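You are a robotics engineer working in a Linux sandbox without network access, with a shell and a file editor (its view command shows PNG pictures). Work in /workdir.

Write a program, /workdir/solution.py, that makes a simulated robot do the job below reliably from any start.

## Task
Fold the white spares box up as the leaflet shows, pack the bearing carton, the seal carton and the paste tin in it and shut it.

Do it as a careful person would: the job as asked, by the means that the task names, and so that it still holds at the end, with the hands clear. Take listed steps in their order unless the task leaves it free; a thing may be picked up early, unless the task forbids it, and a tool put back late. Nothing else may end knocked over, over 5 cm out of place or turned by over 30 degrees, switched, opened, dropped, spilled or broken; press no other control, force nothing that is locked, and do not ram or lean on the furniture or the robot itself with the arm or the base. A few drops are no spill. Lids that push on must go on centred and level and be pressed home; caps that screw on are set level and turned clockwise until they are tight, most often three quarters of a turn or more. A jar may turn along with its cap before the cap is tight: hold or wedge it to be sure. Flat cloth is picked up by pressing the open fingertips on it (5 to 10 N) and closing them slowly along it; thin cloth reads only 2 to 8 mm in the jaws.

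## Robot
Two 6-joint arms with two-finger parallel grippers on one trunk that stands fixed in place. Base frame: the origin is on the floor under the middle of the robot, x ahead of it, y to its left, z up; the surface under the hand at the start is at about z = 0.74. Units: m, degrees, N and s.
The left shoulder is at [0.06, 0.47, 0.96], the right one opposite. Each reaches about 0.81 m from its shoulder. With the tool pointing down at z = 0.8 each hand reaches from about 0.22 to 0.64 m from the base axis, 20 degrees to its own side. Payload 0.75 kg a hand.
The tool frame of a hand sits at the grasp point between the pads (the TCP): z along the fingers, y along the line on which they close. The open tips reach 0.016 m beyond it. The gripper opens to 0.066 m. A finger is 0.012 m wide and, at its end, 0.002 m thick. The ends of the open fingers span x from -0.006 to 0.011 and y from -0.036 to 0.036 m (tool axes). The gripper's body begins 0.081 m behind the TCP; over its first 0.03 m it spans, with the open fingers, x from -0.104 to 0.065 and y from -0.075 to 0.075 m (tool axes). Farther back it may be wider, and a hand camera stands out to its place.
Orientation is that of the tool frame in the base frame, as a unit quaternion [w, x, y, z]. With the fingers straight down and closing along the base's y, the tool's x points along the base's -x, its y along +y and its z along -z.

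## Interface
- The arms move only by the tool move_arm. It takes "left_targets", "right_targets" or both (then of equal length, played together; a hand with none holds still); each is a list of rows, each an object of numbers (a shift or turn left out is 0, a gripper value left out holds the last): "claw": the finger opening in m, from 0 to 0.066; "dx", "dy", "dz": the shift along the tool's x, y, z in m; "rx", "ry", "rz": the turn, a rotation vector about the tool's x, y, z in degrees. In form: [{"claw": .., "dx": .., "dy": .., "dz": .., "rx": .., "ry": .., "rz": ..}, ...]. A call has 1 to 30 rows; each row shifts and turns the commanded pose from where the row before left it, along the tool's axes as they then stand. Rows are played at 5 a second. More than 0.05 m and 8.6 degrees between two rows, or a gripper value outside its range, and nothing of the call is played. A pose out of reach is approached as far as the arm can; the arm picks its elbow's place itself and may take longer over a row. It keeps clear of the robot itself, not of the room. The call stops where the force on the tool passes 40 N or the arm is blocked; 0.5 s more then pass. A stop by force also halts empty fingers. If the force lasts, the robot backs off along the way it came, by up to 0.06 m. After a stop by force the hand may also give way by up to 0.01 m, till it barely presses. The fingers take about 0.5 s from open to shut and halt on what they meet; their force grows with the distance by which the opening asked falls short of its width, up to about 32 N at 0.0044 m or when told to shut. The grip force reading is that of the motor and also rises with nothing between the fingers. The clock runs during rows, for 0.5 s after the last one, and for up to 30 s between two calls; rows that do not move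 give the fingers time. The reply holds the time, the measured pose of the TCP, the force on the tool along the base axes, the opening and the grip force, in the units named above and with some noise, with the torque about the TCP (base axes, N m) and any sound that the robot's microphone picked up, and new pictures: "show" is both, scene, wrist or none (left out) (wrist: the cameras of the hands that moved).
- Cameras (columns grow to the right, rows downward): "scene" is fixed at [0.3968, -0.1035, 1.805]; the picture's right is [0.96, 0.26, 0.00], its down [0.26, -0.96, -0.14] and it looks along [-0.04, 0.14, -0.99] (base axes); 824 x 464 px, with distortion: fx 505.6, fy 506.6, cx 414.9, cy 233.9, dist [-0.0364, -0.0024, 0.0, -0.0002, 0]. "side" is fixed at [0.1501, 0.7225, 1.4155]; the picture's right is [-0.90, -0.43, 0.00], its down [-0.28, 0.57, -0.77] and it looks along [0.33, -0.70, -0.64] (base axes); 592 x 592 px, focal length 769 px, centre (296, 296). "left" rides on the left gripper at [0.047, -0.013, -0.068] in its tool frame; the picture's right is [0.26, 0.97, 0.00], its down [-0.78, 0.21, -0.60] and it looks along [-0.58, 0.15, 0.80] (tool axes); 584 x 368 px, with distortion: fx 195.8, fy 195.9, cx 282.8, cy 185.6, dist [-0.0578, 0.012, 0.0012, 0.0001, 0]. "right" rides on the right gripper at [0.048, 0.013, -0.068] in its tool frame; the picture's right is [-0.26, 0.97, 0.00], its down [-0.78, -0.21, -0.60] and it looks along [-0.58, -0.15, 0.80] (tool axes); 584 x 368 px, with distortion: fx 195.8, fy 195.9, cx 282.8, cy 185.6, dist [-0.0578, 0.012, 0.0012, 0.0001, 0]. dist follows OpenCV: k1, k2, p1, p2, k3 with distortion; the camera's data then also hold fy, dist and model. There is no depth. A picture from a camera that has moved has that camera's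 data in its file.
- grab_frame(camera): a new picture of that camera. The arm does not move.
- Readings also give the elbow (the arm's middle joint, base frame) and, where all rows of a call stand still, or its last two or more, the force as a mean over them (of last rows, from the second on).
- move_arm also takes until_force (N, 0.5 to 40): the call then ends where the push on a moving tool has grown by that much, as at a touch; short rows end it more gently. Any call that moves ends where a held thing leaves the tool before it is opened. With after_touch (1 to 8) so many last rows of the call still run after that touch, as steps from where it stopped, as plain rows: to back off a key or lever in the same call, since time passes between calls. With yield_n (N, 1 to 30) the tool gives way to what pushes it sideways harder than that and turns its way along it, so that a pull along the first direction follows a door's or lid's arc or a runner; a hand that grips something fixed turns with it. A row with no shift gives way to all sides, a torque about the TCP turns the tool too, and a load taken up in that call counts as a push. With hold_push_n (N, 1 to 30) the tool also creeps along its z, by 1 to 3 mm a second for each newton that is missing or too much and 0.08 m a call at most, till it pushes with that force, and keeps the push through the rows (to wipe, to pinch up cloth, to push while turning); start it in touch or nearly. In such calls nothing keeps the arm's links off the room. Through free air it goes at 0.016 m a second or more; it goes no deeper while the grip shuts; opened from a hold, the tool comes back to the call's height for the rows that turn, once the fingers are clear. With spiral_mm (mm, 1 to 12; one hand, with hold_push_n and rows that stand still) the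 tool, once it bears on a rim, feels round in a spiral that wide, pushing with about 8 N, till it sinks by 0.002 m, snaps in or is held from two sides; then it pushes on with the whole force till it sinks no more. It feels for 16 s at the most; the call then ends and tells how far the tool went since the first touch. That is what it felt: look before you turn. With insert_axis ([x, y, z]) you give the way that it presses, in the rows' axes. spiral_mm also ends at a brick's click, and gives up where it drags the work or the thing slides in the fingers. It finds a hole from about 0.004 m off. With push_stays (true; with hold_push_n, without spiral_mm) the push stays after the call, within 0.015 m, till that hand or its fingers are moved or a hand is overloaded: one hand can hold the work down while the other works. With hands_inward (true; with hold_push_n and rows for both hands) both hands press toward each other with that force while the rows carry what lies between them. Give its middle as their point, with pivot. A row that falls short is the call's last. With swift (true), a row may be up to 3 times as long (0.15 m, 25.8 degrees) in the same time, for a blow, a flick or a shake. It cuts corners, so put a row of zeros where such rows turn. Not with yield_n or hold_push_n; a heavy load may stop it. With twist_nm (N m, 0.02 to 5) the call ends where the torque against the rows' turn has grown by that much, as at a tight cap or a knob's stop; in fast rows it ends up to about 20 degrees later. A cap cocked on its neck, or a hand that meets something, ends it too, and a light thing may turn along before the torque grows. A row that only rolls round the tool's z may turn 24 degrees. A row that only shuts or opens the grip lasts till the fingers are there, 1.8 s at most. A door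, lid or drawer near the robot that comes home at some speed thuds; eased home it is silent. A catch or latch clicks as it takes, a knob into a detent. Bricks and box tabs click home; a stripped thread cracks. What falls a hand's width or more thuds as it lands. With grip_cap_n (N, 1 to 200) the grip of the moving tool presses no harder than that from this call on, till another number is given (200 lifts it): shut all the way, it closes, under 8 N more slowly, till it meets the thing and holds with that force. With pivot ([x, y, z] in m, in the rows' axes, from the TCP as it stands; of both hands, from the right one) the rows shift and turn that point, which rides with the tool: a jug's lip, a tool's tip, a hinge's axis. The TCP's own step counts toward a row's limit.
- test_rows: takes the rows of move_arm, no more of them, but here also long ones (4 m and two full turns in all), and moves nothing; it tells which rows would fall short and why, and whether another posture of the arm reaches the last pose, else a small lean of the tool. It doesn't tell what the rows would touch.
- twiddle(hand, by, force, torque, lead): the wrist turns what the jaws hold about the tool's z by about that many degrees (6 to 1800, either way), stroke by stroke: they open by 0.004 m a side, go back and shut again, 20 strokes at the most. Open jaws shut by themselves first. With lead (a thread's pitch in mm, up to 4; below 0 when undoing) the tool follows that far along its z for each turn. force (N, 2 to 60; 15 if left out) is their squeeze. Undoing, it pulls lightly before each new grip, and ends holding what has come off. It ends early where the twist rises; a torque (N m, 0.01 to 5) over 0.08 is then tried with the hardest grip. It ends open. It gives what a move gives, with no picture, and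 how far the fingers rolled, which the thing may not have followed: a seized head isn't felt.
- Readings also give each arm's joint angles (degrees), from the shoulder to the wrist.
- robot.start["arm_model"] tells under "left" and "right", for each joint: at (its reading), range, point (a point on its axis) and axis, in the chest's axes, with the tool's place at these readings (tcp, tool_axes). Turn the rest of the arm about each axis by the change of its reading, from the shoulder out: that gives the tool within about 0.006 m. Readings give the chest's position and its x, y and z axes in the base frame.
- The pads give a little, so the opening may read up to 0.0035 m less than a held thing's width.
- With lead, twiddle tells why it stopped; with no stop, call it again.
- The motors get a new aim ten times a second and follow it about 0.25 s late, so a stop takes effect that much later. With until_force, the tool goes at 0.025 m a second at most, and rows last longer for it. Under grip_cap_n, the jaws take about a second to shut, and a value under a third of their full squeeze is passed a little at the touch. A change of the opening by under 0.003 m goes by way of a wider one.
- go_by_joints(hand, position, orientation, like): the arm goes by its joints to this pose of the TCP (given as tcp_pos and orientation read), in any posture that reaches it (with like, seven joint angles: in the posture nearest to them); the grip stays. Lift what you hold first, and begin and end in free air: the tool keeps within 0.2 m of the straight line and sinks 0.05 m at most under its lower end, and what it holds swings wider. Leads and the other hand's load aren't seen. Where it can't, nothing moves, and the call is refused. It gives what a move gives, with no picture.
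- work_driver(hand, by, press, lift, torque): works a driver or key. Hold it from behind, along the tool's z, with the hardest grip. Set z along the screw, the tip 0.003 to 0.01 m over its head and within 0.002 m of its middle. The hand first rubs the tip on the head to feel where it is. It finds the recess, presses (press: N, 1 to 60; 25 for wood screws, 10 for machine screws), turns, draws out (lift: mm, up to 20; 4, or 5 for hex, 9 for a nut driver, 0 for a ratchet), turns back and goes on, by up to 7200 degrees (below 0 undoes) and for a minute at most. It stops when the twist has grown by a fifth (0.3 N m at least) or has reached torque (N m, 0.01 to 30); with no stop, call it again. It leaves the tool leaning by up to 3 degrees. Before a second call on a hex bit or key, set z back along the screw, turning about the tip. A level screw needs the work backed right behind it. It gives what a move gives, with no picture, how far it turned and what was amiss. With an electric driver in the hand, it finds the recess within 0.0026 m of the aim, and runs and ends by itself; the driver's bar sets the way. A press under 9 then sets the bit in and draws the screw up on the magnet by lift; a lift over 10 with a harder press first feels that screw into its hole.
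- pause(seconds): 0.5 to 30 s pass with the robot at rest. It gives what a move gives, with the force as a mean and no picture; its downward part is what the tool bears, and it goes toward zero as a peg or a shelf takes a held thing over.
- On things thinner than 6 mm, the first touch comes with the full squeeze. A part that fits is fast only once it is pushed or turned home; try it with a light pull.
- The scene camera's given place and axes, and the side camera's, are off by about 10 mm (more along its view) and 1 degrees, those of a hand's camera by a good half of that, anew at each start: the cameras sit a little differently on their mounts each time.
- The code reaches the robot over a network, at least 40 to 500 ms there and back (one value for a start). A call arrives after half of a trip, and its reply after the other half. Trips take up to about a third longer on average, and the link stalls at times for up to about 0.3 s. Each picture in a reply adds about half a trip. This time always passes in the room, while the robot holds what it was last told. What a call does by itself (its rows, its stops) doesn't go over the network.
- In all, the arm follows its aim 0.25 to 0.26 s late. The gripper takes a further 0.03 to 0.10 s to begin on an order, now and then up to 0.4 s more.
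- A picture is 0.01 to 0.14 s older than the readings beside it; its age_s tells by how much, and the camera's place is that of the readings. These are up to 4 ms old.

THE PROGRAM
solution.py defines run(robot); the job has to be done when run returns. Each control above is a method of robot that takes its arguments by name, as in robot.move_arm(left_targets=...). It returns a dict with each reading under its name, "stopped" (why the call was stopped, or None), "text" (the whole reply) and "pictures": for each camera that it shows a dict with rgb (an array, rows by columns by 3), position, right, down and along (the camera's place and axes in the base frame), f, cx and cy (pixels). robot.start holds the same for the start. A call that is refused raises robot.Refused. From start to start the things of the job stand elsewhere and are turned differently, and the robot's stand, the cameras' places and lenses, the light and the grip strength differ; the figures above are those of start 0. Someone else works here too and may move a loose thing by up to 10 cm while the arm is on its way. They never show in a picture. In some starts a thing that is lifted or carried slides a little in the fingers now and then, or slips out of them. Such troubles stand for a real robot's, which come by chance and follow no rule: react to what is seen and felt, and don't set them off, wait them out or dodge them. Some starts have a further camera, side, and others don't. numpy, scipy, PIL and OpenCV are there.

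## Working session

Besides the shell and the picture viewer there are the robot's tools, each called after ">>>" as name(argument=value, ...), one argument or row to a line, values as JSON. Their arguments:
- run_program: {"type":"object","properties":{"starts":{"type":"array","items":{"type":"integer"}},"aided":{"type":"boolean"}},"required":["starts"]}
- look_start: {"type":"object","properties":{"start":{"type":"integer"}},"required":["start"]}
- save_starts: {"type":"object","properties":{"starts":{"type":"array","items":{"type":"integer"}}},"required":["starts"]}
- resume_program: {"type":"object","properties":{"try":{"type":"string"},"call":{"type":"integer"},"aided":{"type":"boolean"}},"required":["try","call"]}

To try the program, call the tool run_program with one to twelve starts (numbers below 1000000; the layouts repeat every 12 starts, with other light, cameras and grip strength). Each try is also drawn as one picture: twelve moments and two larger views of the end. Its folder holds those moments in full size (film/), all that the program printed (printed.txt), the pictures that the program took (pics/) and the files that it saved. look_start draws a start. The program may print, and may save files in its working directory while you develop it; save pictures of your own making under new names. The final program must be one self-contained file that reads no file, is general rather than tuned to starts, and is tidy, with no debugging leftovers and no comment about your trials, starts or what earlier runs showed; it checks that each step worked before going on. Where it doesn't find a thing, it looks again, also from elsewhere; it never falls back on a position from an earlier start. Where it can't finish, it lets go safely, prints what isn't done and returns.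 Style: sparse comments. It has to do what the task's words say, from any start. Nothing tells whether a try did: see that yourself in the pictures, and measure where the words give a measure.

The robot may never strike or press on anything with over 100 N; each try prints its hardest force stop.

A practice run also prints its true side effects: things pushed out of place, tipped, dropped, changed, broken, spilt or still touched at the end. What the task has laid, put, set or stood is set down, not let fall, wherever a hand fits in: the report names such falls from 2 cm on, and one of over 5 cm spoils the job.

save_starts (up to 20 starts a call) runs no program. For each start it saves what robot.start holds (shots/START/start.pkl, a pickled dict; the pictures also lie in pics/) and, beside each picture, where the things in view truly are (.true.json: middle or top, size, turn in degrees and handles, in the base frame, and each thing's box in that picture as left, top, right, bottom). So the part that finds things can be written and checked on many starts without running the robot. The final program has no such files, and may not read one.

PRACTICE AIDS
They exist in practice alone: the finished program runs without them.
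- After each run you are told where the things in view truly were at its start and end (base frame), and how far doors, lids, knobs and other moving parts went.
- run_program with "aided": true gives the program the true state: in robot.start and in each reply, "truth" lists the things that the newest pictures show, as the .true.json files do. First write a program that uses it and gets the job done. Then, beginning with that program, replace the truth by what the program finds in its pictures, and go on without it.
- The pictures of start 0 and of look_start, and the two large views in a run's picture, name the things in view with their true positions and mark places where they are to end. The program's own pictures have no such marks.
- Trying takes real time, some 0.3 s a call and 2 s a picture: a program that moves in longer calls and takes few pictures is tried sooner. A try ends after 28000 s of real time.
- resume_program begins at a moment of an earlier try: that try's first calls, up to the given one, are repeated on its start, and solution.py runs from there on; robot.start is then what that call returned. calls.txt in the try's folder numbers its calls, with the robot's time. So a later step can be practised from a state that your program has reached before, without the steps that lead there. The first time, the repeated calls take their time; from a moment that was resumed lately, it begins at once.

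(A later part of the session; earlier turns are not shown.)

```bash
cd /workdir && cat src/c_see.py src/cc_scene.py
```

```text
# ---------------------------------------------------------------- pictures

class Picture:
    def __init__(self, data):
        self.rgb = np.asarray(data['rgb'])
        u, _, v = np.linalg.svd(np.array([data['right'], data['down'], data['along']], float).T)
        self.given = self.pose = pose(u @ v, data['position'])
        self.focal = np.array([data['f'], data.get('fy', data['f'])])
        self.centre = np.array([data['cx'], data['cy']])
        self.dist = np.array(data.get('dist', np.zeros(5)), float)
        self.soft = cv2.GaussianBlur(self.rgb.astype(np.float32), (0, 0), .7)
        self.pale = np.log(self.soft[..., 2] + 10) - .5 * np.log(self.soft[..., 0] + 10)
        value = self.soft.max(2)
        dark = (value < .33 * np.percentile(value, 95)).astype(np.uint8)
        self.dark = cv2.dilate(cv2.morphologyEx(dark, cv2.MORPH_OPEN, np.ones((7, 7))), np.ones((9, 9)))

    def place(self, camera, slack, spheres):
        """Tells where it was taken from, how surely, and what hides part of the view."""
        self.start, self.pose, self.slack = camera, camera, slack
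        for *centre, radius in spheres:
            sight = centre - camera[:3, 3]
            if sight @ camera[:3, 2] > 1.5 * radius:
                rim = np.array([heading(a) for a in range(0, 360, 30)]) @ axes(sight, camera[:3, 1])[:, :2].T
                cv2.fillConvexPoly(self.dark, np.int32(self.project(centre + 1.15 * radius * rim)), 1)
        return self

    def project(self, points, camera=None):
        T = self.pose if camera is None else camera
        c = (points - T[:3, 3]) @ T[:3, :3]
        depth = np.maximum(c[..., 2], np.hypot(c[..., 0], c[..., 1]) / 3 + 1e-6)
        x, y = c[..., 0] / depth, c[..., 1] / depth
        k1, k2, p1, p2, k3 = self.dist
        r = np.minimum(x * x + y * y, 4)
        g = 1 + r * (k1 + r * (k2 + r * k3))
        bent = [x * g + 2 * p1 * x * y + p2 * (r + 2 * x * x), y * g + p1 * (r + 2 * y * y) + 2 * p2 * x * y]
        return np.stack(bent, -1) * self.focal + self.centre

    def on_plane(self, uv, z):
        bent = ((uv - self.centre) / self.focal).reshape(-1, 1, 2)
        xy = cv2.undistortPoints(bent, np.eye(3), self.dist).reshape(uv.shape)
        rays = xy @ self.pose[:3, :2].T + self.pose[:3, 2]
        return self.pose[:3, 3] + rays * (z - self.pose[2, 3]) / np.minimum(rays[..., 2:], -.01)

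    def tell_card(self, table, middle):
        """Finds, from -1 to 1, how surely each pixel shows card where the bare table would be."""
        size = self.pale.shape[::-1]
        points = self.on_plane(np.stack(np.meshgrid(*(np.arange(1.5, n, 4) for n in size)), -1), TABLE)
        close = norm(points[..., :2] - middle[:2], axis=2) < .45
        wood = (table.inside(points) > .01) & (table.clear(points) > .01) & close
        wood = (cv2.resize(np.uint8(wood), size) > 0) & (self.dark == 0)
        blue = np.log(self.soft[..., 2] + 5) - np.log(self.soft[..., 0] + 5)
        sample = blue[wood][::7] if wood.sum() > 500 else blue.ravel()
        low, high = np.percentile(sample, [25, 97])
        for _ in range(3):
            low, high = (np.median(sample[m * sample >= m * (low + high) / 2]) for m in (-1, 1))
        sureness = 3 * (blue - (low + high) / 2) / (high - low + 1e-3)
        self.card = np.float32(np.clip(sureness, -1, wood) * (self.dark == 0))

    def shows(self, uv, margin=4):
        return np.all((uv > margin) & (uv < np.array(self.rgb.shape[1::-1]) - 1 - margin), -1)

    def clear(self, uv):
        return self.shows(uv) & (map_coordinates(self.dark, uv.T[::-1], order=0, cval=1).T == 0)

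    def across(self, points, along, camera=None):
        uv = self.project(points, camera)
        t = unit(self.project(points + 1e-5 * along, camera) - uv + 1e-12)
        return uv, t[..., ::-1] * [1, -1]

    def steps(self, uv, n):
        """From 0 to 1, how surely the picture turns from white to brown here."""
        white, brown = (cv2.remap(self.pale, np.float32(uv + s * n), None, cv2.INTER_LINEAR) for s in (-1, 1))
        return np.clip((white - brown - .025) / .065, 0, 1)

    def edges(self, points, along, reach, camera=None, of_fingers=False, pale=False):
        """Seeks, across model edges, the step from light on the right hand to dark on the left."""
        uv, n = self.across(points, along, camera)
        index = np.flatnonzero(self.shows(uv))
        uv, n = uv[index], n[index]
        s = np.arange(-reach - 1, reach + 1.01, .5)
        line = (uv[:, None] + s[:, None] * n[:, None]).T[::-1]
        v = map_coordinates(350 * self.pale if pale else self.soft[..., 2], line, order=1, mode='nearest').T
        fall = v[:, :-2] - v[:, 2:]
        if not of_fingers:
            fall *= map_coordinates(self.dark, line, order=0, cval=1).T[:, 1:-1] == 0
        s, rows = s[1:-1], np.arange(len(index))
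        k = np.argmax(fall * np.exp(-.5 * (s / reach) ** 2), 1).clip(1, len(s) - 2)
        before, peak, after = fall[rows, k - 1], fall[rows, k], fall[rows, k + 1]
        shift = s[k] + .5 * np.clip(.5 * (before - after) / np.minimum(before - 2 * peak + after, -1e-6), -1, 1)
        good = (peak > 8) & (before > 0) & (after > 0)
        return index[good], (uv + shift[:, None] * n)[good], n[good]

    def from_above(self, xs, ys, z):
        X, Y = np.meshgrid(xs, ys)
        uv = self.project(np.stack([X, Y, np.full_like(X, z)], -1)).astype(np.float32)
        return cv2.remap(self.soft, uv[..., 0], uv[..., 1], cv2.INTER_LINEAR)


OUTLINE = [(0, 187.3), (30, 187.3), (32, 190.3), (62, 190.3), (64, 187.3), (80.5, 187.3), (83.3, 139),
           (83.3, 132.5), (86.5, 132.5), (86.5, 78.5), (89.2, 78.5), (89.2, 137), (125, 137), (135, 117),
           (135, 78.5), (137, 78.5), (137, -78.5), (135, -78.5), (135, -117), (125, -137), (89.2, -137),
           (89.2, -78.5), (86.5, -78.5), (86.5, -133), (82.7, -133), (82.7, -138.2), (94.7, -142.5),
           (106.2, -153.6), (116.8, -170), (124.6, -185.5), (124.6, -262.2), (82.7, -278.5), (82.7, -285.5),
           (77.2, -285.5), (65.4, -328), (0, -328)]
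SLOT = [(29, 72.2), (65, 72.2), (65, 76.4), (29, 76.4)]
FINGER_EDGES = [((9.9, 13.1, -25), (5, 2.2, 0)), ((5, 0, 0), (-4.7, 0, 0)), ((-4.7, 0, 0), (-21.2, 4.6, -45))]


def blank_edges():
    points, along = [], []
    for line in (OUTLINE, SLOT):
        for a, b in zip(np.array(line[:-1], float), np.array(line[1:], float)):
            length = norm(b - a)
            if length > 5.5:
                for s in np.linspace(2, length - 2, max(2, int(length / 4))) / length:
                    for m in (1, -1):
                        points.append(np.r_[(a + s * (b - a)) * [m, 1] * MM, CARD])
                        along.append(np.r_[(b - a) / length * [1, m], 0])
    return np.array(points), np.array(along)


def finger_edges(opening):
    points, along = [], []
    for m in (1, -1):
        for a, b in np.array(FINGER_EDGES) * MM:
            for s in np.linspace(.15, .85, 8):
                points.append((a + s * (b - a) + [0, opening / 2, 0]) * [1, m, 1])
                along.append(unit(b - a) * [m, 1, m])
    return np.array(points), np.array(along)


EDGE_POINTS, EDGE_ALONG = blank_edges()


def fit_camera(picture, points, along, camera, reaches, slack=(.1, .02), of_fingers=False):
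    """Moves a camera till the model's edges lie on the picture's. Gives it and the matches that fit."""
    x, slack = np.zeros(6), np.repeat(slack, 3)
    for reach in reaches:
        index, uv, n = picture.edges(points, along, reach, camera @ nudge(x), of_fingers)

        def misfit(x):
            across = ((picture.project(points[index], camera @ nudge(x)) - uv) * n).sum(1)
            return np.r_[across, x / slack * reach / 2]

        x = least_squares(misfit, x, loss='cauchy', f_scale=reach / 5, x_scale=slack, max_nfev=15).x
    good = np.abs(misfit(x)[:-6]) < 1
    return camera @ nudge(x), (points[index[good]], uv[good], n[good])


def seek_camera(picture, points, along, camera, reach, degrees):
    """As fit_camera, from several starts, till most of the edges in view match for a camera near this one."""
    best = (0, None)
    starts = [xy for xy in product((0, -.022, .022, -.044, .044), repeat=2) if norm(xy) < min(reach, .05)]
    for (x, y), reaches in product(sorted(starts, key=norm), ((14, 8, 5, 3, 2), (30, 20, 12, 8, 5, 3, 2))):
        fitted, found = fit_camera(picture, points, along, pose(p=[x, y, 0]) @ camera, reaches)
        share = len(found[0]) / (picture.clear(picture.project(points, fitted)).sum() + 25)
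        if share > best[0] and steps_between(camera, fitted, reach, degrees) == 1:
            best = share, found
        if best[0] > .73:
            break
    return best


def find_blank(picture):
    """Place (x, y, yaw) of the flat blank, sought over the whole table."""
    cell = .004
    xs, ys = np.arange(-.2, 1.1, cell), np.arange(-.95, .8, cell)
    view = picture.from_above(xs, ys, TABLE)
    pale = np.log(view[..., 2] + 20)
    lit = cv2.erode((view.max(2) > .4 * np.percentile(view.max(2), 97)).astype(np.uint8), np.ones((5, 5)))

    def slopes(image):
        image = cv2.GaussianBlur(image, (0, 0), 1.2)
        return np.dstack([cv2.Sobel(image, cv2.CV_32F, 1, 0), cv2.Sobel(image, cv2.CV_32F, 0, 1)])

    seen = slopes(pale) * lit[..., None]
    seen /= norm(seen, axis=2, keepdims=True) + .25
    half = np.array(OUTLINE) + [0, 70]
    shape = np.r_[half, half[::-1] * [-1, 1]] * MM / cell
    best = (-1, None)
    for yaw in np.radians(np.arange(-180, 180, 2.5)):
        R = rot('z', yaw)[:2, :2]
        drawn = cv2.fillPoly(np.zeros((145, 145), np.uint8), [np.int32((shape @ R.T + 72) * 16)], 1, shift=4)
        pattern = slopes(drawn.astype(np.float32))
        match = cv2.matchTemplate(seen, pattern, cv2.TM_CCORR) / norm(pattern, axis=2).sum()
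        _, score, _, (i, j) = cv2.minMaxLoc(match)
        if score > best[0]:
            best = (score, np.r_[[xs[i + 72], ys[j + 72]] + R @ [0, .07], yaw])
    return best[1]


def fit_blank(picture, place):
    for reach in (8, 6, 4, 4):
        B = on_table(place)
        index, uv, n = picture.edges(carry(B, EDGE_POINTS), EDGE_ALONG @ B[:3, :3].T, reach)
        if len(index) < 20:
            break

        def misfit(x):
            return ((picture.project(carry(on_table(x), EDGE_POINTS[index])) - uv) * n).sum(1)

        place = least_squares(misfit, place, loss='cauchy', f_scale=reach / 4, x_scale=[.1, .1, 1]).x
    return place


def align(picture, place):
    """Moves the picture's camera till it sees the blank at this place; gives the share of the outline that matches."""
    B = on_table(place)
    picture.pose, (points, _, _) = fit_camera(picture, carry(B, EDGE_POINTS), EDGE_ALONG @ B[:3, :3].T, picture.given,
                                              (8, 6, 4, 2, 2), (.012, .012))
    return len(points) / len(EDGE_POINTS)


def fit_arm(arm, views, finger_views):
    """Joint zeros, base, tip and camera mount that explain all that the hand's camera saw."""
    spread = np.r_[np.radians([.7, .7, .7, 2, 2, 3, .5, .5, .7]), .015, .015, .006, [.001] * 3,
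                   np.radians([.5] * 3), [.004] * 3]

    def misfit(x):
        errors = x * spread
        eye, parts = arm.eye(errors), [x * .6]
        for picture, q, (points, uv, n) in views:
            across = ((picture.project(points, arm.true(q, errors) @ eye) - uv) * n).sum(1) - .2
            parts.append(across * np.sqrt(12 / len(points)))
        for picture, (points, uv, n) in finger_views:
            parts.append(((picture.project(points, eye) - uv) * n).sum(1) / np.sqrt(len(finger_views)))
        return np.concatenate(parts)

    fit = least_squares(misfit, arm.errors / spread, loss='soft_l1', max_nfev=20)
    arm.errors = fit.x * spread
    return [norm(part) / np.sqrt(12) for part in np.split(fit.fun[21:], np.cumsum([len(v[2][0]) for v in views]))[:-1]]


def learn(arm, picture, points, along, views, finger_views):
    _, fingers = fit_camera(picture, *finger_edges(arm.opening), arm.eye(), (20, 12, 8, 4, 2), (.01, .01), True)
    if len(fingers[0]) > 40:
        finger_views.append((picture, fingers))
    share, found = seek_camera(picture, points, along, arm.tip @ arm.eye(), *((.023, 4) if views else (.08, 15)))
    if share > .45:
        before = arm.errors
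        views.append((picture, arm.q, found))
        misfits = fit_arm(arm, views, finger_views)
        if max(misfits) > .7 and len(views) > 1:
            del views[np.argmax(misfits) if len(views) > 3 else -1]
            arm.errors = before
            fit_arm(arm, views, finger_views)
# ---------------------------------------------------------------- the table and what lies on it

CELL = .004
XS, YS = np.arange(0, 1.1, CELL), np.arange(-.95, .8, CELL)
WHITE, WOOD = np.array([220, 217, 210]), np.array([170, 145, 112])


def tint(rgb):
    level = np.log(rgb + 5)
    return level[..., :2] - level[..., 1:]


def features(rgb):
    return np.dstack([tint(rgb), .8 * np.log(rgb[..., 1] + 5)])


def disc(radius):
    return cv2.getStructuringElement(cv2.MORPH_ELLIPSE, (2 * radius + 1,) * 2)


def opened(mask):
    return cv2.morphologyEx(mask.astype(np.uint8), cv2.MORPH_OPEN, disc(2)) > 0


def patches(mask, least):
    count, labels, stats, _ = cv2.connectedComponentsWithStats(mask.astype(np.uint8))
    return [labels == k for k in range(1, count) if stats[k, cv2.CC_STAT_AREA] >= least]


def hull(mask):
    return cv2.convexHull(cv2.findNonZero(mask.astype(np.uint8)))[:, 0]


def cells(points):
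    return (np.asarray(points)[..., :2] - [XS[0], YS[0]]) / CELL


def read_map(values, points):
    return map_coordinates(values, np.moveaxis(cells(points), -1, 0)[::-1], order=1, mode='nearest')


def covered(polygon):
    return cv2.fillPoly(np.zeros((len(YS), len(XS)), np.uint8), [np.int32(np.round(polygon))], 1) > 0


def away_from(mask):
    return cv2.distanceTransform((~mask).astype(np.uint8), cv2.DIST_L2, 5) * CELL


def blank_outline(place):
    return carry(on_table(place), np.pad(mirrored(OUTLINE), ((0, 0), (0, 1))) * MM)


def find_leaflet(pale, table, eye, place):
    """A block round the leaflet, a sheet that leans back, from where its edges show against the table."""
    lean = pose(rot('y', np.radians(29)))
    foot, sides = np.linspace(-.19, .19, 30), list(product((1, -1), np.linspace(.03, .2, 8)))
    within = carry(lean, [(0, y, .02) for y in foot] + [(0, .2 * m, z) for m, z in sides])
    without = carry(lean, [(-.01, y, -.005) for y in foot] + [(0, .22 * m, z) for m, z in sides])
    middles = np.argwhere(pale & (away_from(~pale) < .005))[:, ::-1] * CELL + [XS[0], YS[0]]
    middles = np.pad(middles[norm(middles - place[:2], axis=1) < .45], ((0, 0), (0, 1)))[:, None] + TABLE * UP
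    paleness, best = cv2.GaussianBlur(table * (2. * pale - 1), (0, 0), 2.5), (20,)
    for yaw in np.arctan2(*place[1::-1]) + np.radians(np.arange(-50, 51)) if len(middles) else ():
        rays = middles + np.r_[within, without] @ rot('z', yaw).T - eye
        seen = read_map(paleness, eye + rays * (TABLE - eye[2]) / rays[..., 2:])
        scores = seen @ np.repeat([1, -1], len(within))
        best = max(best, (scores.max(), *middles[np.argmax(scores), 0, :2], yaw))
    return [(on_table(best[1:]) @ lean @ pose(p=[.057, 0, .15]), np.array([.06, .215, .165]))] if best[1:] else []


class Tabletop:
    """Where the table is and where it is bare, from pictures with the dark arms in different places."""

    def __init__(self, pictures, place):
        view = np.max([picture.from_above(XS, YS, TABLE) for picture in pictures], 0)
        colour, value = cv2.GaussianBlur(tint(view), (0, 0), 1.2), view.max(2)
        off_blank = away_from(covered(cells(blank_outline(place))))
        lit = value > .45 * np.median(value[off_blank == 0])
        levels = np.float32(np.dstack([colour * [1.3, 1], .25 * cv2.GaussianBlur(np.log(value + 5), (0, 0), .7)]))
        change = norm(cv2.morphologyEx(levels, cv2.MORPH_GRADIENT, disc(1)), axis=2)
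        beside = lit & (off_blank > .016) & (off_blank < .04)
        even = lit & (off_blank > .004) & (change < max(.02, 2.2 * np.percentile(change[beside], 35)))
        wood, white = np.median(colour[beside & even], 0), np.median(colour[lit & (off_blank == 0)], 0)
        parts = [p for p in patches(cv2.erode(even.astype(np.uint8), disc(2)), 50)
                 if (p & beside).any() and norm(np.median(colour[p & beside], 0) - wood) < .07]
        touching = np.array([(p & beside).sum() for p in parts])
        core = np.any(np.array(parts)[touching > .15 * touching.max()], 0)
        bare = away_from(core) < .015
        table = covered(hull(bare | (away_from(off_blank > 0) > .06)))
        self.depth = away_from(~table) - away_from(table)
        weights = cv2.GaussianBlur(np.dstack([levels, np.ones_like(value)]) * core[..., None], (0, 0), 12)
        plain = norm(levels - weights[..., :3] / (weights[..., 3:] + 1e-9), axis=2) < .06
        self.clutter = opened(~bare & ~plain & (off_blank > .02) & (self.depth > .015))
        pale = opened(lit & ~bare & (off_blank > .008) & (norm(colour - white, axis=2) < .17))
        self.boards = find_leaflet(pale, (self.depth > 0) & (off_blank > .008), pictures[0].pose[:3, 3], place)

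    def forget(self, item):
        self.clutter &= away_from(covered(cells(carry(on_table(item.place), item.ring())))) > .03

    def inside(self, points):
        return read_map(self.depth, points)

    def clear(self, points):
        return read_map(away_from(self.clutter) - away_from(~self.clutter), points)


class Item:
    """A thing to be packed, known by its size and its print."""

    def __init__(self, name, size, colour, is_round=False):
        self.name, self.size, self.colour, self.is_round = name, np.array(size) * MM, np.array(colour), is_round
        self.place, self.berth, self.packed, self.carried = None, None, False, False

    def ring(self, scale=1.):
        if self.is_round:
            ring = [(np.cos(a) / 2, np.sin(a) / 2, 0) for a in np.linspace(0, 2 * np.pi, 20, endpoint=False)]
        else:
            ring = [(-.5, -.5, 0), (.5, -.5, 0), (.5, .5, 0), (-.5, .5, 0)]
        return np.array(ring) * self.size * scale

    def foot(self):
        return np.concatenate([self.ring([x, y, 0]) for x, y in product((0, .5, 1), repeat=2)])

    def block(self, box):
        """The room that it takes up. Once it is packed, it rides with the box."""
        stand = on_table(box) @ self.berth @ pose(p=CARD * UP) if self.packed else on_table(self.place)
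        return stand @ pose(p=self.size[2] / 2 * UP), self.size / 2

    def likeness(self, yaw, foot, ground):
        """How it looks from above at 1.5 mm a pixel, when its foot seems shifted by so much."""
        def strip(length, width, offset):
            return (self.ring([length, width, 0]) + [0, offset * self.size[1], 0]) @ rot('z', yaw).T

        top, drawn = strip(1, 1, 0), np.full((168, 168, 3), .75 * ground, np.float32)
        if self.is_round:
            layers = ((np.r_[top, top + foot], .6 * ground), (top, WHITE), (strip(.87, .87, 0), self.colour),
                      (strip(.6, .6, 0), .8 * self.colour + .2 * WHITE))
        else:
            layers = ((np.r_[top, top + foot], .6 * self.colour), (top, self.colour),
                      (strip(.88, .58, -.13), .92 * WHITE), (strip(.76, .18, -.04), .6 * WHITE),
                      (strip(.55, .12, .32), .7 * self.colour + .3 * WHITE))
        for points, colour in layers:
            corners = cv2.convexHull(np.int32((points[:, :2] * 2000 + 83.5) * 8))
            cv2.fillConvexPoly(drawn, corners, colour.tolist(), shift=3)
        return features(cv2.GaussianBlur(cv2.resize(drawn, (56, 56), interpolation=cv2.INTER_AREA), (0, 0), 1.2))

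    def match(self, picture, x, y, z, ground, yaws):
        near = np.arange(-39.5, 40) * 1.5 * MM
        seen = features(cv2.GaussianBlur(picture.from_above(x + near, y + near, z), (0, 0), .9))
        sight, found = picture.pose[:3, 3] - [x, y, z - self.size[2]], []
        for yaw in [0.] if self.is_round else yaws:
            pattern = self.likeness(yaw, sight * self.size[2] / sight[2], ground)
            own = norm(pattern - pattern[0, 0], axis=2) > .001
            scores = cv2.matchTemplate(seen, pattern, cv2.TM_CCOEFF_NORMED, mask=np.uint8(own))
            _, score, _, (u, v) = cv2.minMaxLoc(np.where(np.abs(scores) < 1, scores, 0))
            drawn, real = (f[own][:, :2] - f[own][:, :2].mean(0) for f in (pattern, seen[v:v + 56, u:u + 56]))
            vivid = (drawn * real).sum() / (drawn * drawn).sum()
            found.append((score - max(0, .3 - vivid), (x + near[u + 28] - .00075, y + near[v + 28] - .00075, yaw)))
        return max(found)

    def sight(self, picture, table, middle, reach, on_card=False):
        """The best match within reach of a point: its score and its place."""
        z, ground = TABLE + self.size[2] + CARD * on_card, WHITE * .85 if on_card else WOOD
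        xs, ys = (np.arange(c - reach - .06, c + reach + .06, CELL) for c in middle[:2])
        view = picture.from_above(xs, ys, z)
        around = cv2.medianBlur(view.astype(np.uint8), 31).astype(np.float32)
        hue = unit(tint(self.colour) - tint(ground))
        along, across = np.moveaxis((tint(view) - tint(around)) @ [[hue[0], -hue[1]], [hue[1], hue[0]]], -1, 0)
        strength = np.clip(along - .4 * np.abs(across) - .08, 0, .6) * (np.minimum(view.max(2), around.max(2)) > 30)
        strength = cv2.morphologyEx(cv2.GaussianBlur(strength, (0, 0), 4), cv2.MORPH_TOPHAT, disc(14))
        strength *= table.inside(np.stack(np.meshgrid(xs, ys), -1)) > -.02
        best = (0, (0, 0, 0))
        for _ in range(20):
            _, peak, _, (i, j) = cv2.minMaxLoc(strength[15:-15, 15:-15])
            cv2.circle(strength, (i + 15, j + 15), 11, 0, -1)
            if peak < .015 or best[0] > .72:
                break
            found = self.match(picture, xs[i + 15], ys[j + 15], z, ground, np.radians(range(0, 360, 15)))
            if found[0] > best[0] - .15:
                x, y, yaw = found[1]
                best = max(best, self.match(picture, x, y, z, ground, yaw + np.radians(np.arange(-12, 12.1, 1.5))))
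        return best[0], np.array(best[1])

    def sight_underside(self, picture, middle, reach):
        """As sight, but for a plain face with a sharp edge all round: a spare that has fallen may lie on its print."""
        def shifted(points):
            return np.array([level[30 + j:j - 30, 30 + i:i - 30] for i, j in np.int32(np.round(points[:, :2] / cell))])

        cell, best = .0015, (-1,)
        xs, ys = (np.arange(c - reach - 30 * cell, c + reach + 30 * cell, cell) for c in middle[:2])
        view = picture.from_above(xs, ys, TABLE + self.size[2] + CARD / 2)
        level = np.log(view[..., 2] + 20) if self.is_round else tint(view) @ unit(tint(self.colour) - tint(WOOD))
        lit = view[30:-30, 30:-30].max(2) > 50
        for yaw in [0.] if self.is_round else np.radians(range(0, 180, 4)):
            rim = self.ring() @ rot('z', yaw).T
            rim = np.linspace(rim, np.roll(rim, 1, 0), 2 + 20 // len(rim))[1:-1].reshape(-1, 3)
            edge = np.clip((shifted(rim - .003 * unit(rim)) - shifted(rim + .002 * unit(rim))) / .1, -1, 1).mean(0)
            face = shifted(np.r_[.25 * rim[::4], .5 * rim[::2], .8 * rim])
            _, score, _, (i, j) = cv2.minMaxLoc(cv2.blur(edge - 2 * face.std(0), (3, 3)) * lit)
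            best = max(best, (score, xs[i + 30], ys[j + 30], yaw))
        return best[0], np.array(best[1:])


def spares():
    return [Item('bearing carton', (58, 34, 19), (55, 120, 80)), Item('seal carton', (56, 46, 18), (220, 125, 55)),
            Item('paste tin', (44, 44, 19), (55, 90, 140), True)]
```

```bash
cd /workdir && cat src/cd_track.py src/d_move.py
```

```text
# ---------------------------------------------------------------- finding the box in pictures

NAMED = list(PANELS)
CORNERS = np.array([[(x * MM, y * MM, z) for x, y in np.resize(outline, (12, 2)) for z in (0, CARD)]
                    for *_, outline in PANELS.values()])
TRAY = {'front': 89.5, 'top': 88, 'inner': 91, 'side+': 89.5, 'side-': 89.5, 'front ear+': 90, 'front ear-': 90}


def panel_map():
    drawn = np.full((660, 660), -1, np.int32)
    for k, (*_, outline) in enumerate(PANELS.values()):
        cv2.fillPoly(drawn, [np.int32((np.array(outline) + 329.5) * 8)], k, shift=3)
    return drawn


def panel_at(x, y, drawn=panel_map()):
    return drawn[tuple((v / MM + 330).clip(0, 659).astype(int) for v in (y, x))]


def seam_table():
    """Points on both faces of the flat blank's cut edges and creases."""
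    seams = [(panel_at(*(p - .002 * np.cross(UP, a))[:2]), p - CARD / 2 * UP, a, True)
             for p, a in zip(EDGE_POINTS, EDGE_ALONG)]
    for k, name in enumerate(NAMED[1:], 1):
        H, half = crease(name), .02 if 'ear' in name else .068
        seams += [(k, H[:3, 3] + s * H[:3, 1], H[:3, 1], False) for s in np.arange(-half, half + .001, .008)]
    return np.array([seam + (face,) for seam in seams for face in (1, -1)],
                    [('panel', int), ('point', float, 3), ('along', float, 3), ('cut', bool), ('face', int)])


SEAMS = seam_table()


def dot(a, b):
    return np.einsum('...i,...i', a, b)[..., None]


def stacked(place, angles):
    frames = folded(place, angles)
    return np.array([frames[name] for name in NAMED])


def outlines(picture, frames, names):
    """Where the picture should step from white card to a cut edge or the table, for a stack of states of the box."""
    seams = SEAMS[np.isin(SEAMS['panel'], [NAMED.index(name) for name in names])]
    T, eye, face, cut = frames[:, seams['panel']], picture.pose[:3, 3], seams['face'][:, None], seams['cut'][:, None]
    middle, along = (np.einsum('hnij,nj->hni', T[..., :3, :3], seams[key]) for key in ('point', 'along'))
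    middle, normal = middle + T[..., :3, 3], T[..., :3, 2]
    far = norm(eye - middle, axis=-1, keepdims=True)
    sight, pixel, outward = (eye - middle) / far, far / picture.focal[0], np.cross(normal, along)
    across = np.cross(sight, along)
    length = norm(across, axis=-1, keepdims=True) + 1e-9
    across /= length
    width = cut * CARD * dot(outward, sight) / length / pixel
    strip = width > .6
    way = np.sign(np.where(strip, -face * dot(normal, across), np.where(cut, dot(outward, across), face)))
    points = middle + face * CARD / 2 * np.where(cut, normal, 1.2 * across)
    points -= strip * np.maximum(0, .7 - .27 * width) * pixel * way * across
    probes = points + np.where(strip, -1, 1) * way * across * (1.5 * pixel + .0005)
    back = inv(frames)
    origin = (back[..., :3, :3] @ eye + back[..., :3, 3])[..., None]
    rays = back[..., :3, :3] @ np.swapaxes(probes - eye, 1, 2)[:, None]
    share = (CARD / 2 - origin[:, :, 2]) / (rays[:, :, 2] + 1e-12)
    own = np.arange(len(NAMED))[:, None]
    hits = (share > 0) & (panel_at(*(origin[:, :, k] + share * rays[:, :, k] for k in (0, 1))) == own)
    hidden = (hits & (own != seams['panel']) & (share < 1 - .001 / far[:, None, :, 0])).any(1)
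    white = np.where(cut, (face * dot(normal, sight) > 0) * np.interp(face * normal[..., 2:], [-.3, .4], [0, 1]),
                     .4)[..., 0]
    plain = np.where(strip[..., 0], ~hidden * np.where(hits.any(1), .8, np.clip(width[..., 0] - 1.2, 0, .6)),
                     white * ~hits.any(1))
    weight = plain * picture.clear(picture.project(points)) * np.minimum(1, .0013 * length / pixel)[..., 0]
    return seams['panel'], points, way * along, weight


def support(picture, frames, names):
    """For a stack of states: how much of these panels' outlines is found, and how much should be."""
    _, points, along, weight = outlines(picture, frames, names)
    uv, n = picture.across(points, along)
    return np.array([(weight * picture.steps(uv, n)).sum(1), weight.sum(1)])


def bent(angles, name, angle):
    """The creases on both sides of the wall top count as one."""
    top = np.interp(angle, [0, 113, 180], [0, 40, 88])
    return {**angles, **({'top': top, 'inner': angle - top} if name == 'inner' else {name: angle})}


def bend(angles, name):
    return angles.get(name, 0) + (angles.get('top', 0) if name == 'inner' else 0)


def silhouette(picture, place, angles):
    frames, drawn = stacked(place, angles), np.zeros(picture.card.shape, np.uint8)
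    points = CORNERS @ np.swapaxes(frames[:, :3, :3], 1, 2) + frames[:, None, :3, 3]
    for corners in np.int32(picture.project(points) * 8):
        cv2.fillConvexPoly(drawn, cv2.convexHull(corners), 1, shift=3)
    return drawn


def seek_place(picture, place, angles, reach, turns):
    """The place within reach where the box's silhouette matches the fixed camera's picture best, and how well."""
    middle, best = np.r_[place[:2], TABLE + .02], (-np.inf,)
    half = int(reach * picture.focal[0] / norm(middle - picture.pose[:3, 3]))
    padded = np.pad(picture.card, half)
    for yaw in place[2] + np.radians(turns):
        drawn = np.float32(silhouette(picture, np.r_[place[:2], yaw], angles))
        rim = drawn - cv2.blur(drawn, (15, 15))
        u, v, w, h = cv2.boundingRect(np.uint8(np.abs(rim) > .001))
        if w:
            rim, seen = rim[v:v + h, u:u + w], padded[v:v + h + 2 * half, u:u + w + 2 * half]
            _, most, _, (u, v) = cv2.minMaxLoc(cv2.matchTemplate(seen, rim, cv2.TM_CCORR))
            share = most / (np.abs(rim * seen[v:v + h, u:u + w]).sum() + .05 * np.abs(rim).sum())
            x, y, _ = picture.on_plane(picture.project(middle) + (u - half, v - half), middle[2])
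            best = max(best, (most, share, x, y, yaw))
    return (np.array(best[2:]), best[1]) if best[1:] else (place, 0)


def find_box(picture, place, angles):
    found, share = seek_place(picture, place, angles, .03, range(-9, 10, 3))
    if share < .7:
        found, _ = seek_place(picture, place, angles, .2, range(-45, 46, 3))
    return seek_place(picture, found, angles, .012, np.linspace(-2.1, 2.1, 7))


def seek_lid(pictures, place, angles):
    def score(option):
        state = {**angles, 'back': option[0], 'lid': option[1]}
        return sum(picture.card[silhouette(picture, place, state) > 0].sum() for picture in pictures)

    best = max(product(range(0, 91, 15), range(0, 97, 8)), key=score)
    for step in (4, 2, 1):
        best = max((np.clip(np.add(best, (u * step, (v - u) * step)), 0, (90, 96))
                    for u, v in product(range(-2, 3), repeat=2)), key=score)
    return {**angles, 'back': best[0], 'lid': best[1]}


def seek_bend(pictures, place, angles, name):
    """The best angles when one crease is bent through all its range; the inner wall rolls in as the front rises."""
    grid = np.arange(-80 if 'ear' in name else 0, 90 if name == 'front' else 118, 1.4)
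    states, doubt = [bent(angles, name, a) for a in grid], .35
    if name == 'front':
        rolled, doubt = [min(20, bend(angles, 'inner')), 113, 179], .47
        states = ([bent(s, 'inner', np.interp(s[name], [5, 50, 86], rolled)) for s in states]
                  + [bent(s, 'inner', a) for s in states[:44:2] for a in range(5, 135, 8)])
    frames = np.array([stacked(place, state) for state in states])
    found, sought = sum(support(picture, frames, family(name)) for picture in pictures)
    return states[np.argmax(found - doubt * sought - [.01 * abs(bend(s, name) - bend(angles, name)) for s in states])]


def fit_box(pictures, place, angles, names, loose, reaches):
    """Moves the box, its loose creases and the cameras a little, till the outlines lie on the pictures' edges."""
    spread = np.r_[.01, .01, .05, list(loose.values()), np.ravel([np.repeat(p.slack, 3) for p in pictures])]
    x, first = np.zeros(len(spread)), 3 + len(loose)

    def state(x):
        now = angles
        for name, change in zip(loose, x[3:]):
            now = bent(now, name, bend(angles, name) + change)
        return place + x[:3], now

    def cameras(x):
        return [p.start @ nudge(v) for p, v in zip(pictures, x[first:].reshape(-1, 6))]

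    x[first:] = np.ravel([np.r_[turn_of(D[:3, :3]), D[:3, 3]] for D in (inv(p.start) @ p.pose for p in pictures)])
    for reach in reaches:
        frames, matches, weights = stacked(*state(x)), [], []
        for picture in pictures:
            panel, (points,), (along,), (weight,) = outlines(picture, frames[None], names)
            shown = np.flatnonzero(weight)
            index, uv, n = picture.edges(points[shown], along[shown], reach, pale=True)
            index = shown[index]
            on_panel = inv(frames)[panel[index]] @ np.c_[points[index], np.ones(len(index))][..., None]
            matches.append((panel[index], on_panel, uv, n))
            weights.append(weight[index])

        def misfit(x):
            frames = stacked(*state(x))
            return np.concatenate([dot(picture.project((frames[panel] @ points)[:, :3, 0], camera) - uv, n)[:, 0]
                                   for picture, camera, (panel, points, uv, n) in zip(pictures, cameras(x), matches)])

        miss, change = misfit(x), np.zeros(len(x))
        J = np.array([misfit(x + d) - miss for d in np.diag(spread) * 1e-3]).T / 1e-3
        for scale in reach * np.array([1, .5, .3, .2, .2]):
            w = np.concatenate(weights) / (1 + ((miss + J @ change) / scale) ** 2)
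            change = -np.linalg.solve((J.T * w) @ J + np.eye(len(x)), (J.T * w) @ miss + x / spread)
        x = x + change * spread
        for picture, camera in zip(pictures, cameras(x)):
            picture.pose = camera
    return state(x)


def share_found(pictures, place, angles, names):
    found, sought = sum(support(picture, stacked(place, angles)[None], names)[:, 0] for picture in pictures)
    return found / (sought + 1), sought


def measure(pictures, place, angles, part):
    """The box's place and angles from the fixed camera's picture and any others, after a part was bent."""
    bending = [] if part == 'floor' else family('back' if part == 'lid' else part)
    steady = [name for name in NAMED if name not in bending]
    place, _ = find_box(pictures[0], place, angles)
    if part == 'lid' or bend(angles, 'lid') + bend(angles, 'back') > 10:
        angles = seek_lid(pictures, place, angles)
        place, _ = find_box(pictures[0], place, angles)
    place, _ = fit_box(pictures, place, angles, steady, {}, (6, 4))
    if part == 'lid':
        angles = seek_lid(pictures, place, angles)
    elif bending:
        angles = seek_bend(pictures, place, angles, part)
    loose = {name: 1.5 for name in NAMED if name != 'top' and abs(bend(angles, name)) > 20}
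    loose.update({name: 10 for name in {'floor': [], 'lid': [], 'front': ['front', 'inner']}.get(part, [part])})
    if bend(angles, 'front') > 80:
        angles, loose = {**angles, **TRAY}, {name: slack for name, slack in loose.items() if name not in TRAY}
    return fit_box(pictures, place, angles, NAMED, loose, (3, 2, 2))


# ---------------------------------------------------------------- moving

def evenly(stations, pace):
    steps = []
    for a, b in zip(stations, stations[1:]):
        n = max(steps_between(a.pose, b.pose, pace, 3), int(abs(b.claw - a.claw) / .0031))
        steps += [a.toward(b, s).opened(a.claw + s * (b.claw - a.claw)) for s in np.arange(1, n + 1) / n]
    return steps


class Body:
    def __init__(self, robot):
        self.robot = robot
        self.left, self.right = self.arms = Arm('left'), Arm('right')
        self.clicks, self.carrying, self.rehearsing = 0, None, False
        self.note(robot.start)
        for arm in self.arms:
            arm.command = forward(arm.hand, arm.q)

    def note(self, reply):
        self.clicks += sum(line.count('click') for line in reply['text'].split('\n') if line.startswith('heard'))
        for arm in self.arms:
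            arm.read(reply)
        return reply

    def go(self, arm):
        """Sets the commanded pose outright, whereas rows only shift it."""
        T = arm.command
        x, y, z, w = Rotation.from_matrix(T[:3, :3]).as_quat()
        like = np.degrees(inverse(arm.hand, T))
        like[[0, 3, 5]] *= -SIDE[arm.hand]
        reply = self.note(self.robot.go_by_joints(hand=arm.hand, position=T[:3, 3].tolist(),
                                                  orientation=[float(v) for v in (w, x, y, z)],
                                                  like=np.insert(like, 2, 0).tolist()))
        return reply['stopped']

    def command_anew(self, arms):
        """Any stop makes the robot forget what both arms were told."""
        for _ in range(4):
            stopped = next(filter(None, (self.go(arm) for arm in arms)), None)
            if not stopped:
                return
            arms = sorted(self.arms, key=lambda arm: arm.at_rest)
        self.give_up(stopped)

    def jump(self, arm, q):
        arm.command = forward(arm.hand, q - drag(q)[0])
        self.command_anew([arm])
        arm.step, arm.way, arm.trim = Step(arm.true(q), arm.claw), np.zeros(6), np.zeros(6)

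    def give_up(self, why):
        for arm in self.arms:
            if arm.at_rest:
                self.go(arm)
            else:
                arm.command = forward(arm.hand, arm.q - drag(arm.q)[0])
                arm.step, arm.way, arm.trim = Step(arm.tip, arm.claw), np.zeros(6), np.zeros(6)
        raise Stopped('an arm was ' + why.split(';')[0].split(' (the readings')[0])

    def send(self, aims, easing=False, **options):
        """aims: for each row, the commanded pose and the opening of each arm that moves."""
        stops = 0
        while aims:
            targets = {arm.hand + '_targets': [arm.row_to(*a[arm]) for a in aims[:30]] for arm in aims[0]}
            stopped = self.note(self.robot.move_arm(**targets, **options))['stopped']
            if not stopped:
                aims = aims[30:]
                continue
            # Card that slides in the fingers ends a call, and so may friction as a push eases. Neither is a mishap.
            stops += 1
            if stops > 3 or self.carrying or not (easing or 'left the tool' in stopped):
                self.give_up(stopped)
            row = re.search(r'row (\d+)', stopped)
            aims = aims[min(int(row[1]) if row else 30, len(aims)) - 1:]
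            for arm, (command, _) in aims[0].items():
                arm.command, arm.claw = command, -1
            self.command_anew(sorted(self.arms, key=lambda arm: arm.at_rest))

    def play(self, paths, **options):
        """paths: for each arm that moves, equally many steps."""
        poses = {arm: [arm.command] + arm.commands(steps) for arm, steps in paths.items()}
        aims = []
        for arm in paths:
            arm.at_rest = False
        for k in range(len(next(iter(paths.values())))):
            n = max(steps_between(p[k], p[k + 1], .04, 7.5) for p in poses.values())
            aims += [{arm: (blend(p[k], p[k + 1], i / n), paths[arm][k].claw) for arm, p in poses.items()}
                     for i in range(1, n + 1)]
        self.send(aims, **options)

    def move(self, arm, stations, pace=.015, degrees=6, **options):
        """Straight lines through the stations."""
        steps = []
        for a, b in zip([arm.step] + stations, stations):
            n = steps_between(a.pose, b.pose, pace, degrees)
            steps += [a.toward(b, (k + 1) / n) for k in range(n)]
        self.play({arm: steps}, **options)

    def glide(self, arm, stations, pace=.004, **options):
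        """As move, but the fingers open or shut evenly on the way."""
        self.play({arm: evenly([arm.step] + stations, pace)}, **options)

    def track(self, arm, stations, pace=.004):
        """As glide, but bit by bit, making up for what the joints lag."""
        steps = evenly([arm.step] + stations, pace)
        for k in range(0, len(steps), 4):
            self.play({arm: steps[k:k + 4]})
            arm.make_up(.7)
        self.settle(arm, .002, 2)

    def swing(self, arm, q, claw):
        start = arm.joints(arm.step.pose)
        n = int(np.max(np.abs(q - start) / np.radians([4, 4, 5, 7, 7, 7]))) + 1
        self.play({arm: [Step(arm.true(start + (q - start) * (k + 1) / n), claw) for k in range(n)]})

    def settle(self, arm, within=.001, tries=3):
        for _ in range(tries):
            if norm((arm.tip - arm.step.pose)[:3, 3]) < within:
                break
            arm.make_up()
            self.play({arm: [arm.step]})

    def grip(self, arm, claw, **options):
        arm.claw, arm.step = -1, arm.step.opened(claw)
        self.send([{arm: (arm.command, claw)}], **options)

    def look(self, camera):
        return Picture(self.robot.grab_frame(camera=camera)['pictures'][camera])
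```

```bash
cd /workdir && cat src/e_plan.py src/ee_watch.py
```

```text
# ---------------------------------------------------------------- choosing ways

class Plan(NamedTuple):
    cost: float
    steps: list
    detail: object = None
    arm: Arm = None
    balls: np.ndarray = None


def parked(hand):
    return np.radians([-5 * SIDE[hand], -15, 112, 0, 83, 0])


def withdrawn(hand):
    return np.radians([25 * SIDE[hand], -42, 125, 0, 97, 0])


def lookout(hand):
    return np.radians([-45 * SIDE[hand], 5, 74, 0, 101, 0])


def bearing(arm, point):
    return np.degrees(np.arctan2(*(point[:2] - shoulder(arm.hand)[:2])[::-1]))


def corner(R, claw, finger, point, toward=-UP):
    """The step that brings the leading corner of a fingertip (-1, 1, or 0 for either) to a point."""
    corners = np.array([(x, m * claw / 2, 0) for x in (-.005, .005) for m in ((finger,) if finger else (1, -1))]) @ R.T
    behind = (corners @ toward).max() - corners @ toward
    weights = np.exp(-behind / .0005)
    lead = weights @ (corners + behind[:, None] * toward) / weights.sum()
    return Step(pose(R, point - lead), claw, spot=lead @ R)


def apart(way, stands):
    """For each stand of one arm's spheres, the gap to the other arm's spheres all along its way."""
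    way, points = way.reshape(-1, len(RADII), 3), stands.reshape(-1, 3)
    gaps = np.min([(cdist(points, spheres) - RADII).min(1) for spheres in way], 0)
    return (gaps.reshape(stands.shape[:-1]) - RADII).min(-1)


def standing(card):
    return [(T, half) for T, half in card if T[2, 3] > TABLE + CARD]


class Planner(Body):
    def other(self, arm):
        return self.left if arm is self.right else self.right

    def card(self, but=(), **angles):
        return slabs(self.place, {**self.angles, **angles}, but)

    def spares_but(self, wanted):
        return [item.block(self.place) for item in self.items if item.place is not None and item is not wanted]

    def room(self, wanted=None, brush=0):
        deck = pose(p=[-.12, 0, .735]), np.array([.3, .7, .1])
        return ([deck] + [(T, half - brush) for T, half in self.table.boards]
                + [(T, half - .007) for T, half in self.spares_but(wanted)])

    def rank(self, arm, plans, card, card_for_fingers=(), room=None):
        """Those of the plans that the arm can follow without hitting anything, the best first."""
        if not plans:
            return []
        q, centres = balls(arm, np.array([[s.pose for s in p.steps] for p in plans]),
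                           np.array([[s.claw for s in p.steps] for p in plans]))
        q[..., 1] += .04 * (centres[..., 0, 2] < TABLE + .015)
        slack = np.degrees(np.minimum(q - LOW, HIGH - q).min((1, 2)))
        bend = np.degrees(q[..., 4].min(1))
        leap = np.degrees(np.abs(np.diff(q, axis=1)).max((1, 2), initial=0))
        index = np.flatnonzero((slack > 0) & (bend > 14) & (leap < 70))
        centres = centres[index]
        hand, fingers = centres[..., FINGERS:, :], centres[..., :FINGERS, :]
        gap = np.min([(distance(centres, room or self.room()) - RADII).min((1, 2)) - .008,
                      (hand[..., 2] - RADII[FINGERS:]).min((1, 2)) - TABLE - .004,
                      (distance(hand, card) - RADII[FINGERS:]).min((1, 2)),
                      (distance(fingers, card_for_fingers) - RADII[:FINGERS]).min((1, 2))], 0)
        cost = (np.array([plans[i].cost for i in index]) + 2 * np.maximum(0, 10 - slack[index])
                + np.maximum(0, 30 - bend[index]) + 1500 * np.maximum(0, .012 - gap))
        return [plans[index[k]]._replace(cost=cost[k], arm=arm, balls=centres[k])
                for k in np.argsort(cost) if gap[k] > 0]

    def holds(self, arm, spots):
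        """Ways to press shut fingers on one of the spots (x, y, height over the card, cost) of the box frame."""
        plans = []
        for *spot, cost in spots:
            point = carry(on_table(self.place), np.array(spot) * MM + CARD * UP)
            azimuth, cost = bearing(arm, point), cost + 3000 * max(0, .03 - self.table.inside([point])[0])
            for lean, skew, roll in product((8, 22, 35, 46), range(-90, 91, 30), range(-135, 136, 45)):
                step = corner(aim(azimuth + skew, lean, roll), 0., 0, point)
                plans.append(Plan(cost + .3 * lean + .02 * abs(roll), [step]))
        return plans

    def choose(self, what, plans, card, spots=(), swept=(), arms=None):
        """The best plan for either arm; with spots, also a hold for the other hand that is out of its way."""
        found = []
        for arm in arms or self.arms:
            ranked = self.rank(arm, plans, card) if arm.ready else []
            if not spots:
                found += [(plan.cost, plan, None) for plan in ranked[:1]]
            elif ranked and self.other(arm).ready:
                walls = standing(self.card() + list(swept))
                holds = self.rank(self.other(arm), self.holds(self.other(arm), spots), walls, walls)
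                for plan in ranked[:4] if holds else ():
                    gaps = apart(plan.balls, np.array([hold.balls[0] for hold in holds]))
                    found += [(plan.cost + hold.cost + 1000 * max(0, .035 - gap), plan, hold)
                              for hold, gap in zip(holds, gaps) if gap > .015]
        if not found:
            raise OutOfReach(f'no arm can get at the {what}')
        return min(found, key=lambda f: f[0])[1:]

    def travel(self, arm, step):
        """Up, across by the joints and down to the step, as low as leaves room."""
        if self.rehearsing:
            raise Rehearsed
        blocks, other = self.room() + self.card(), self.other(arm)
        waiting = balls(other, other.tip, other.opening)[1]
        best = None
        for height in TABLE + np.array([.085, .12, .16, .2, .25]):
            a, b = (s.raised(max(0, height - s.pose[2, 3])) for s in (arm.step.pressing(0), step))
            if best and not (arm.reaches(a.pose) and arm.reaches(b.pose)):
                break
            way = np.array([arm.true(q) for q in np.linspace(arm.joints(a.pose), arm.joints(b.pose), 25)])
            centres = balls(arm, way, np.full(len(way), WIDE))[1]
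            gap = min((distance(centres, blocks) - RADII).min(), apart(centres, waiting),
                      (centres[..., 2] - RADII).min() - TABLE - .025)
            if best is None or gap > best[0] + .002:
                best = gap, a, b
            if gap > .025:
                break
        gap, a, b = best
        self.trace('gap', arm, gap)
        if a.pose[2, 3] > arm.step.pose[2, 3] + .003:
            self.move(arm, [a])
        self.swing(arm, arm.joints(b.pose), step.claw)
        if b.pose[2, 3] > step.pose[2, 3]:
            self.move(arm, [step], pace=.012)

    def park(self, arm):
        if not arm.at_rest:
            self.travel(arm, Step(arm.true(parked(arm.hand)), WIDE))
            self.jump(arm, parked(arm.hand))
            arm.at_rest = True

    def withdraw(self):
        for arm in self.arms:
            self.park(arm)
            self.jump(arm, withdrawn(arm.hand))

    def set_down(self, arm):
        self.carrying = None
        if arm.opening > .015:
            with suppress(Stopped):
                self.move(arm, [Step(arm.tip, 0.).raised(TABLE + .005 - arm.tip[2, 3])], pace=.005, until_force=15)

    def back_off(self):
        """Lets go and draws both hands back along their fingers."""
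        if self.carrying:
            self.set_down(self.carrying)
        for arm in sorted(self.arms, key=lambda a: norm(a.step.push)):
            for slant in (.5, 2, 0) if not arm.at_rest else ():
                step = Step(arm.tip, min(WIDE, arm.opening + .02 * (arm.opening > .001)))
                away = step.shifted(.05 * unit(slant * UP - step.pose[:3, 2]))
                with suppress(Stopped):
                    self.move(arm, [step] * 3 + [away], pace=.008, grip_cap_n=200)
                    break

    def leave(self):
        for act in (self.back_off, lambda: self.park(self.left), lambda: self.park(self.right)):
            with suppress(Failed, self.robot.Refused):
                act()

    def press(self, hold, force):
        step = hold.steps[0]
        self.travel(hold.arm, step.raised(.012))
        self.peek(hold.arm)
        self.move(hold.arm, [step.raised(-.001), step.raised(-.001).pressing(force)], pace=.005)

    def release(self, arm):
        step = arm.step.pressing(0)
        self.move(arm, [step, step.raised(.004), step.raised(.03)], easing=True)


# ---------------------------------------------------------------- watching

def near(a, b, within):
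    return norm((a - b) * [1, 1, .15]) < within


class Watcher(Planner):
    def view(self, point, across=np.zeros(3), far=.19, earlier=()):
        """A picture of a point, if possible at right angles to `across` and from elsewhere than the earlier ones."""
        found, card = [], self.card()
        for arm in (a for a in self.arms if a.ready):
            plans, eye = [], arm.eye()[:3, 3]
            ray = unit([.018, 0, 0] - eye)
            for lean, skew, roll, more in product(range(0, 41, 10), (-40, 0, 40), (0, -90, 90), (0, .04, .09)):
                R = aim(bearing(arm, point) + skew, lean, roll)
                sight = R @ ray
                cost = (.3 * lean + .03 * (abs(skew) + abs(roll)) + 250 * more
                        + 50 * (sight @ across + .2 * norm(across)) ** 2
                        + 60 * max(0, sight[2] + .7) + 6 * arm.at_rest + 20 * norm(point - shoulder(arm.hand))
                        + sum(80 * max(0, sight @ unit(point - p.pose[:3, 3]) - .6) for p in earlier))
                plans.append(Plan(cost, [Step(pose(R, point - R @ eye - (far + more) * sight), WIDE)]))
            found += self.rank(arm, plans, card, [(T, half + .025) for T, half in card])[:1]
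        if not found:
            raise OutOfReach('no hand camera can get near enough')
        plan = min(found, key=lambda p: p.cost)
        self.park(self.other(plan.arm))
        self.travel(plan.arm, plan.steps[0])
        return self.glance(plan.arm)

    def spheres(self, *arms):
        return np.concatenate([np.c_[balls(arm, arm.tip, arm.opening)[1], RADII] for arm in arms])

    def shot(self, camera, *placing):
        picture = self.look(camera).place(*placing)
        picture.tell_card(self.table, self.place)
        return picture

    def glance(self, arm):
        self.play({arm: [arm.step]})
        hiding = np.r_[self.spheres(self.other(arm)), self.spheres(arm)[:FINGERS]]
        return self.shot(arm.hand, arm.tip @ arm.eye(), (.006, .002), hiding)

    def scene(self):
        return self.shot('scene', self.scene_pose, (.0005, .0005), self.spheres(*self.arms))

    def locate(self, part):
        """Finds out where the box is now and how far this part of it is folded."""
        pictures = []
        for attempt in range(3):
            T = folded(self.place, self.angles)[part]
            middle = carry(T, np.r_[np.mean(PANELS[part][3], 0) * MM, 0])
            with suppress(OutOfReach):
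                if part in ('floor', 'lid', 'front'):
                    pictures.append(self.view(middle, far=.26, earlier=pictures))
                else:
                    pictures.append(self.view(middle, T[:3, 2], earlier=pictures))
            for arm in self.arms:
                self.park(arm)
            if attempt:
                self.withdraw()
            whole, points = self.measure([self.scene()] + pictures, part)
            if whole > .55 and points > 8:
                return
        if whole < .4:
            raise Failed('the box cannot be made out')

    def measure(self, pictures, part):
        """Tells how well the box's silhouette matches, and how many points of the part's outline were found."""
        place, angles = measure(pictures, self.place, self.angles, part)
        _, whole = seek_place(pictures[0], place, angles, .003, [0])
        share, sought = share_found(pictures, place, angles, family(part))
        if whole > .4:
            self.place, self.angles = place, angles
        return whole, share * sought * (share > .4)

    def stayed(self, picture):
        place, _ = fit_box([picture], self.place, self.angles, NAMED, {}, (8, 4, 2))
        if share_found([picture], place, self.angles, NAMED)[0] > .6 and near(place, self.place, .005):
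            return True
        place, share = find_box(self.scene(), self.place, self.angles)
        return share < .5 or near(place, self.place, .009)

    def peek(self, arm):
        if not self.stayed(self.glance(arm)):
            raise Stopped('the box is not where it was')
```

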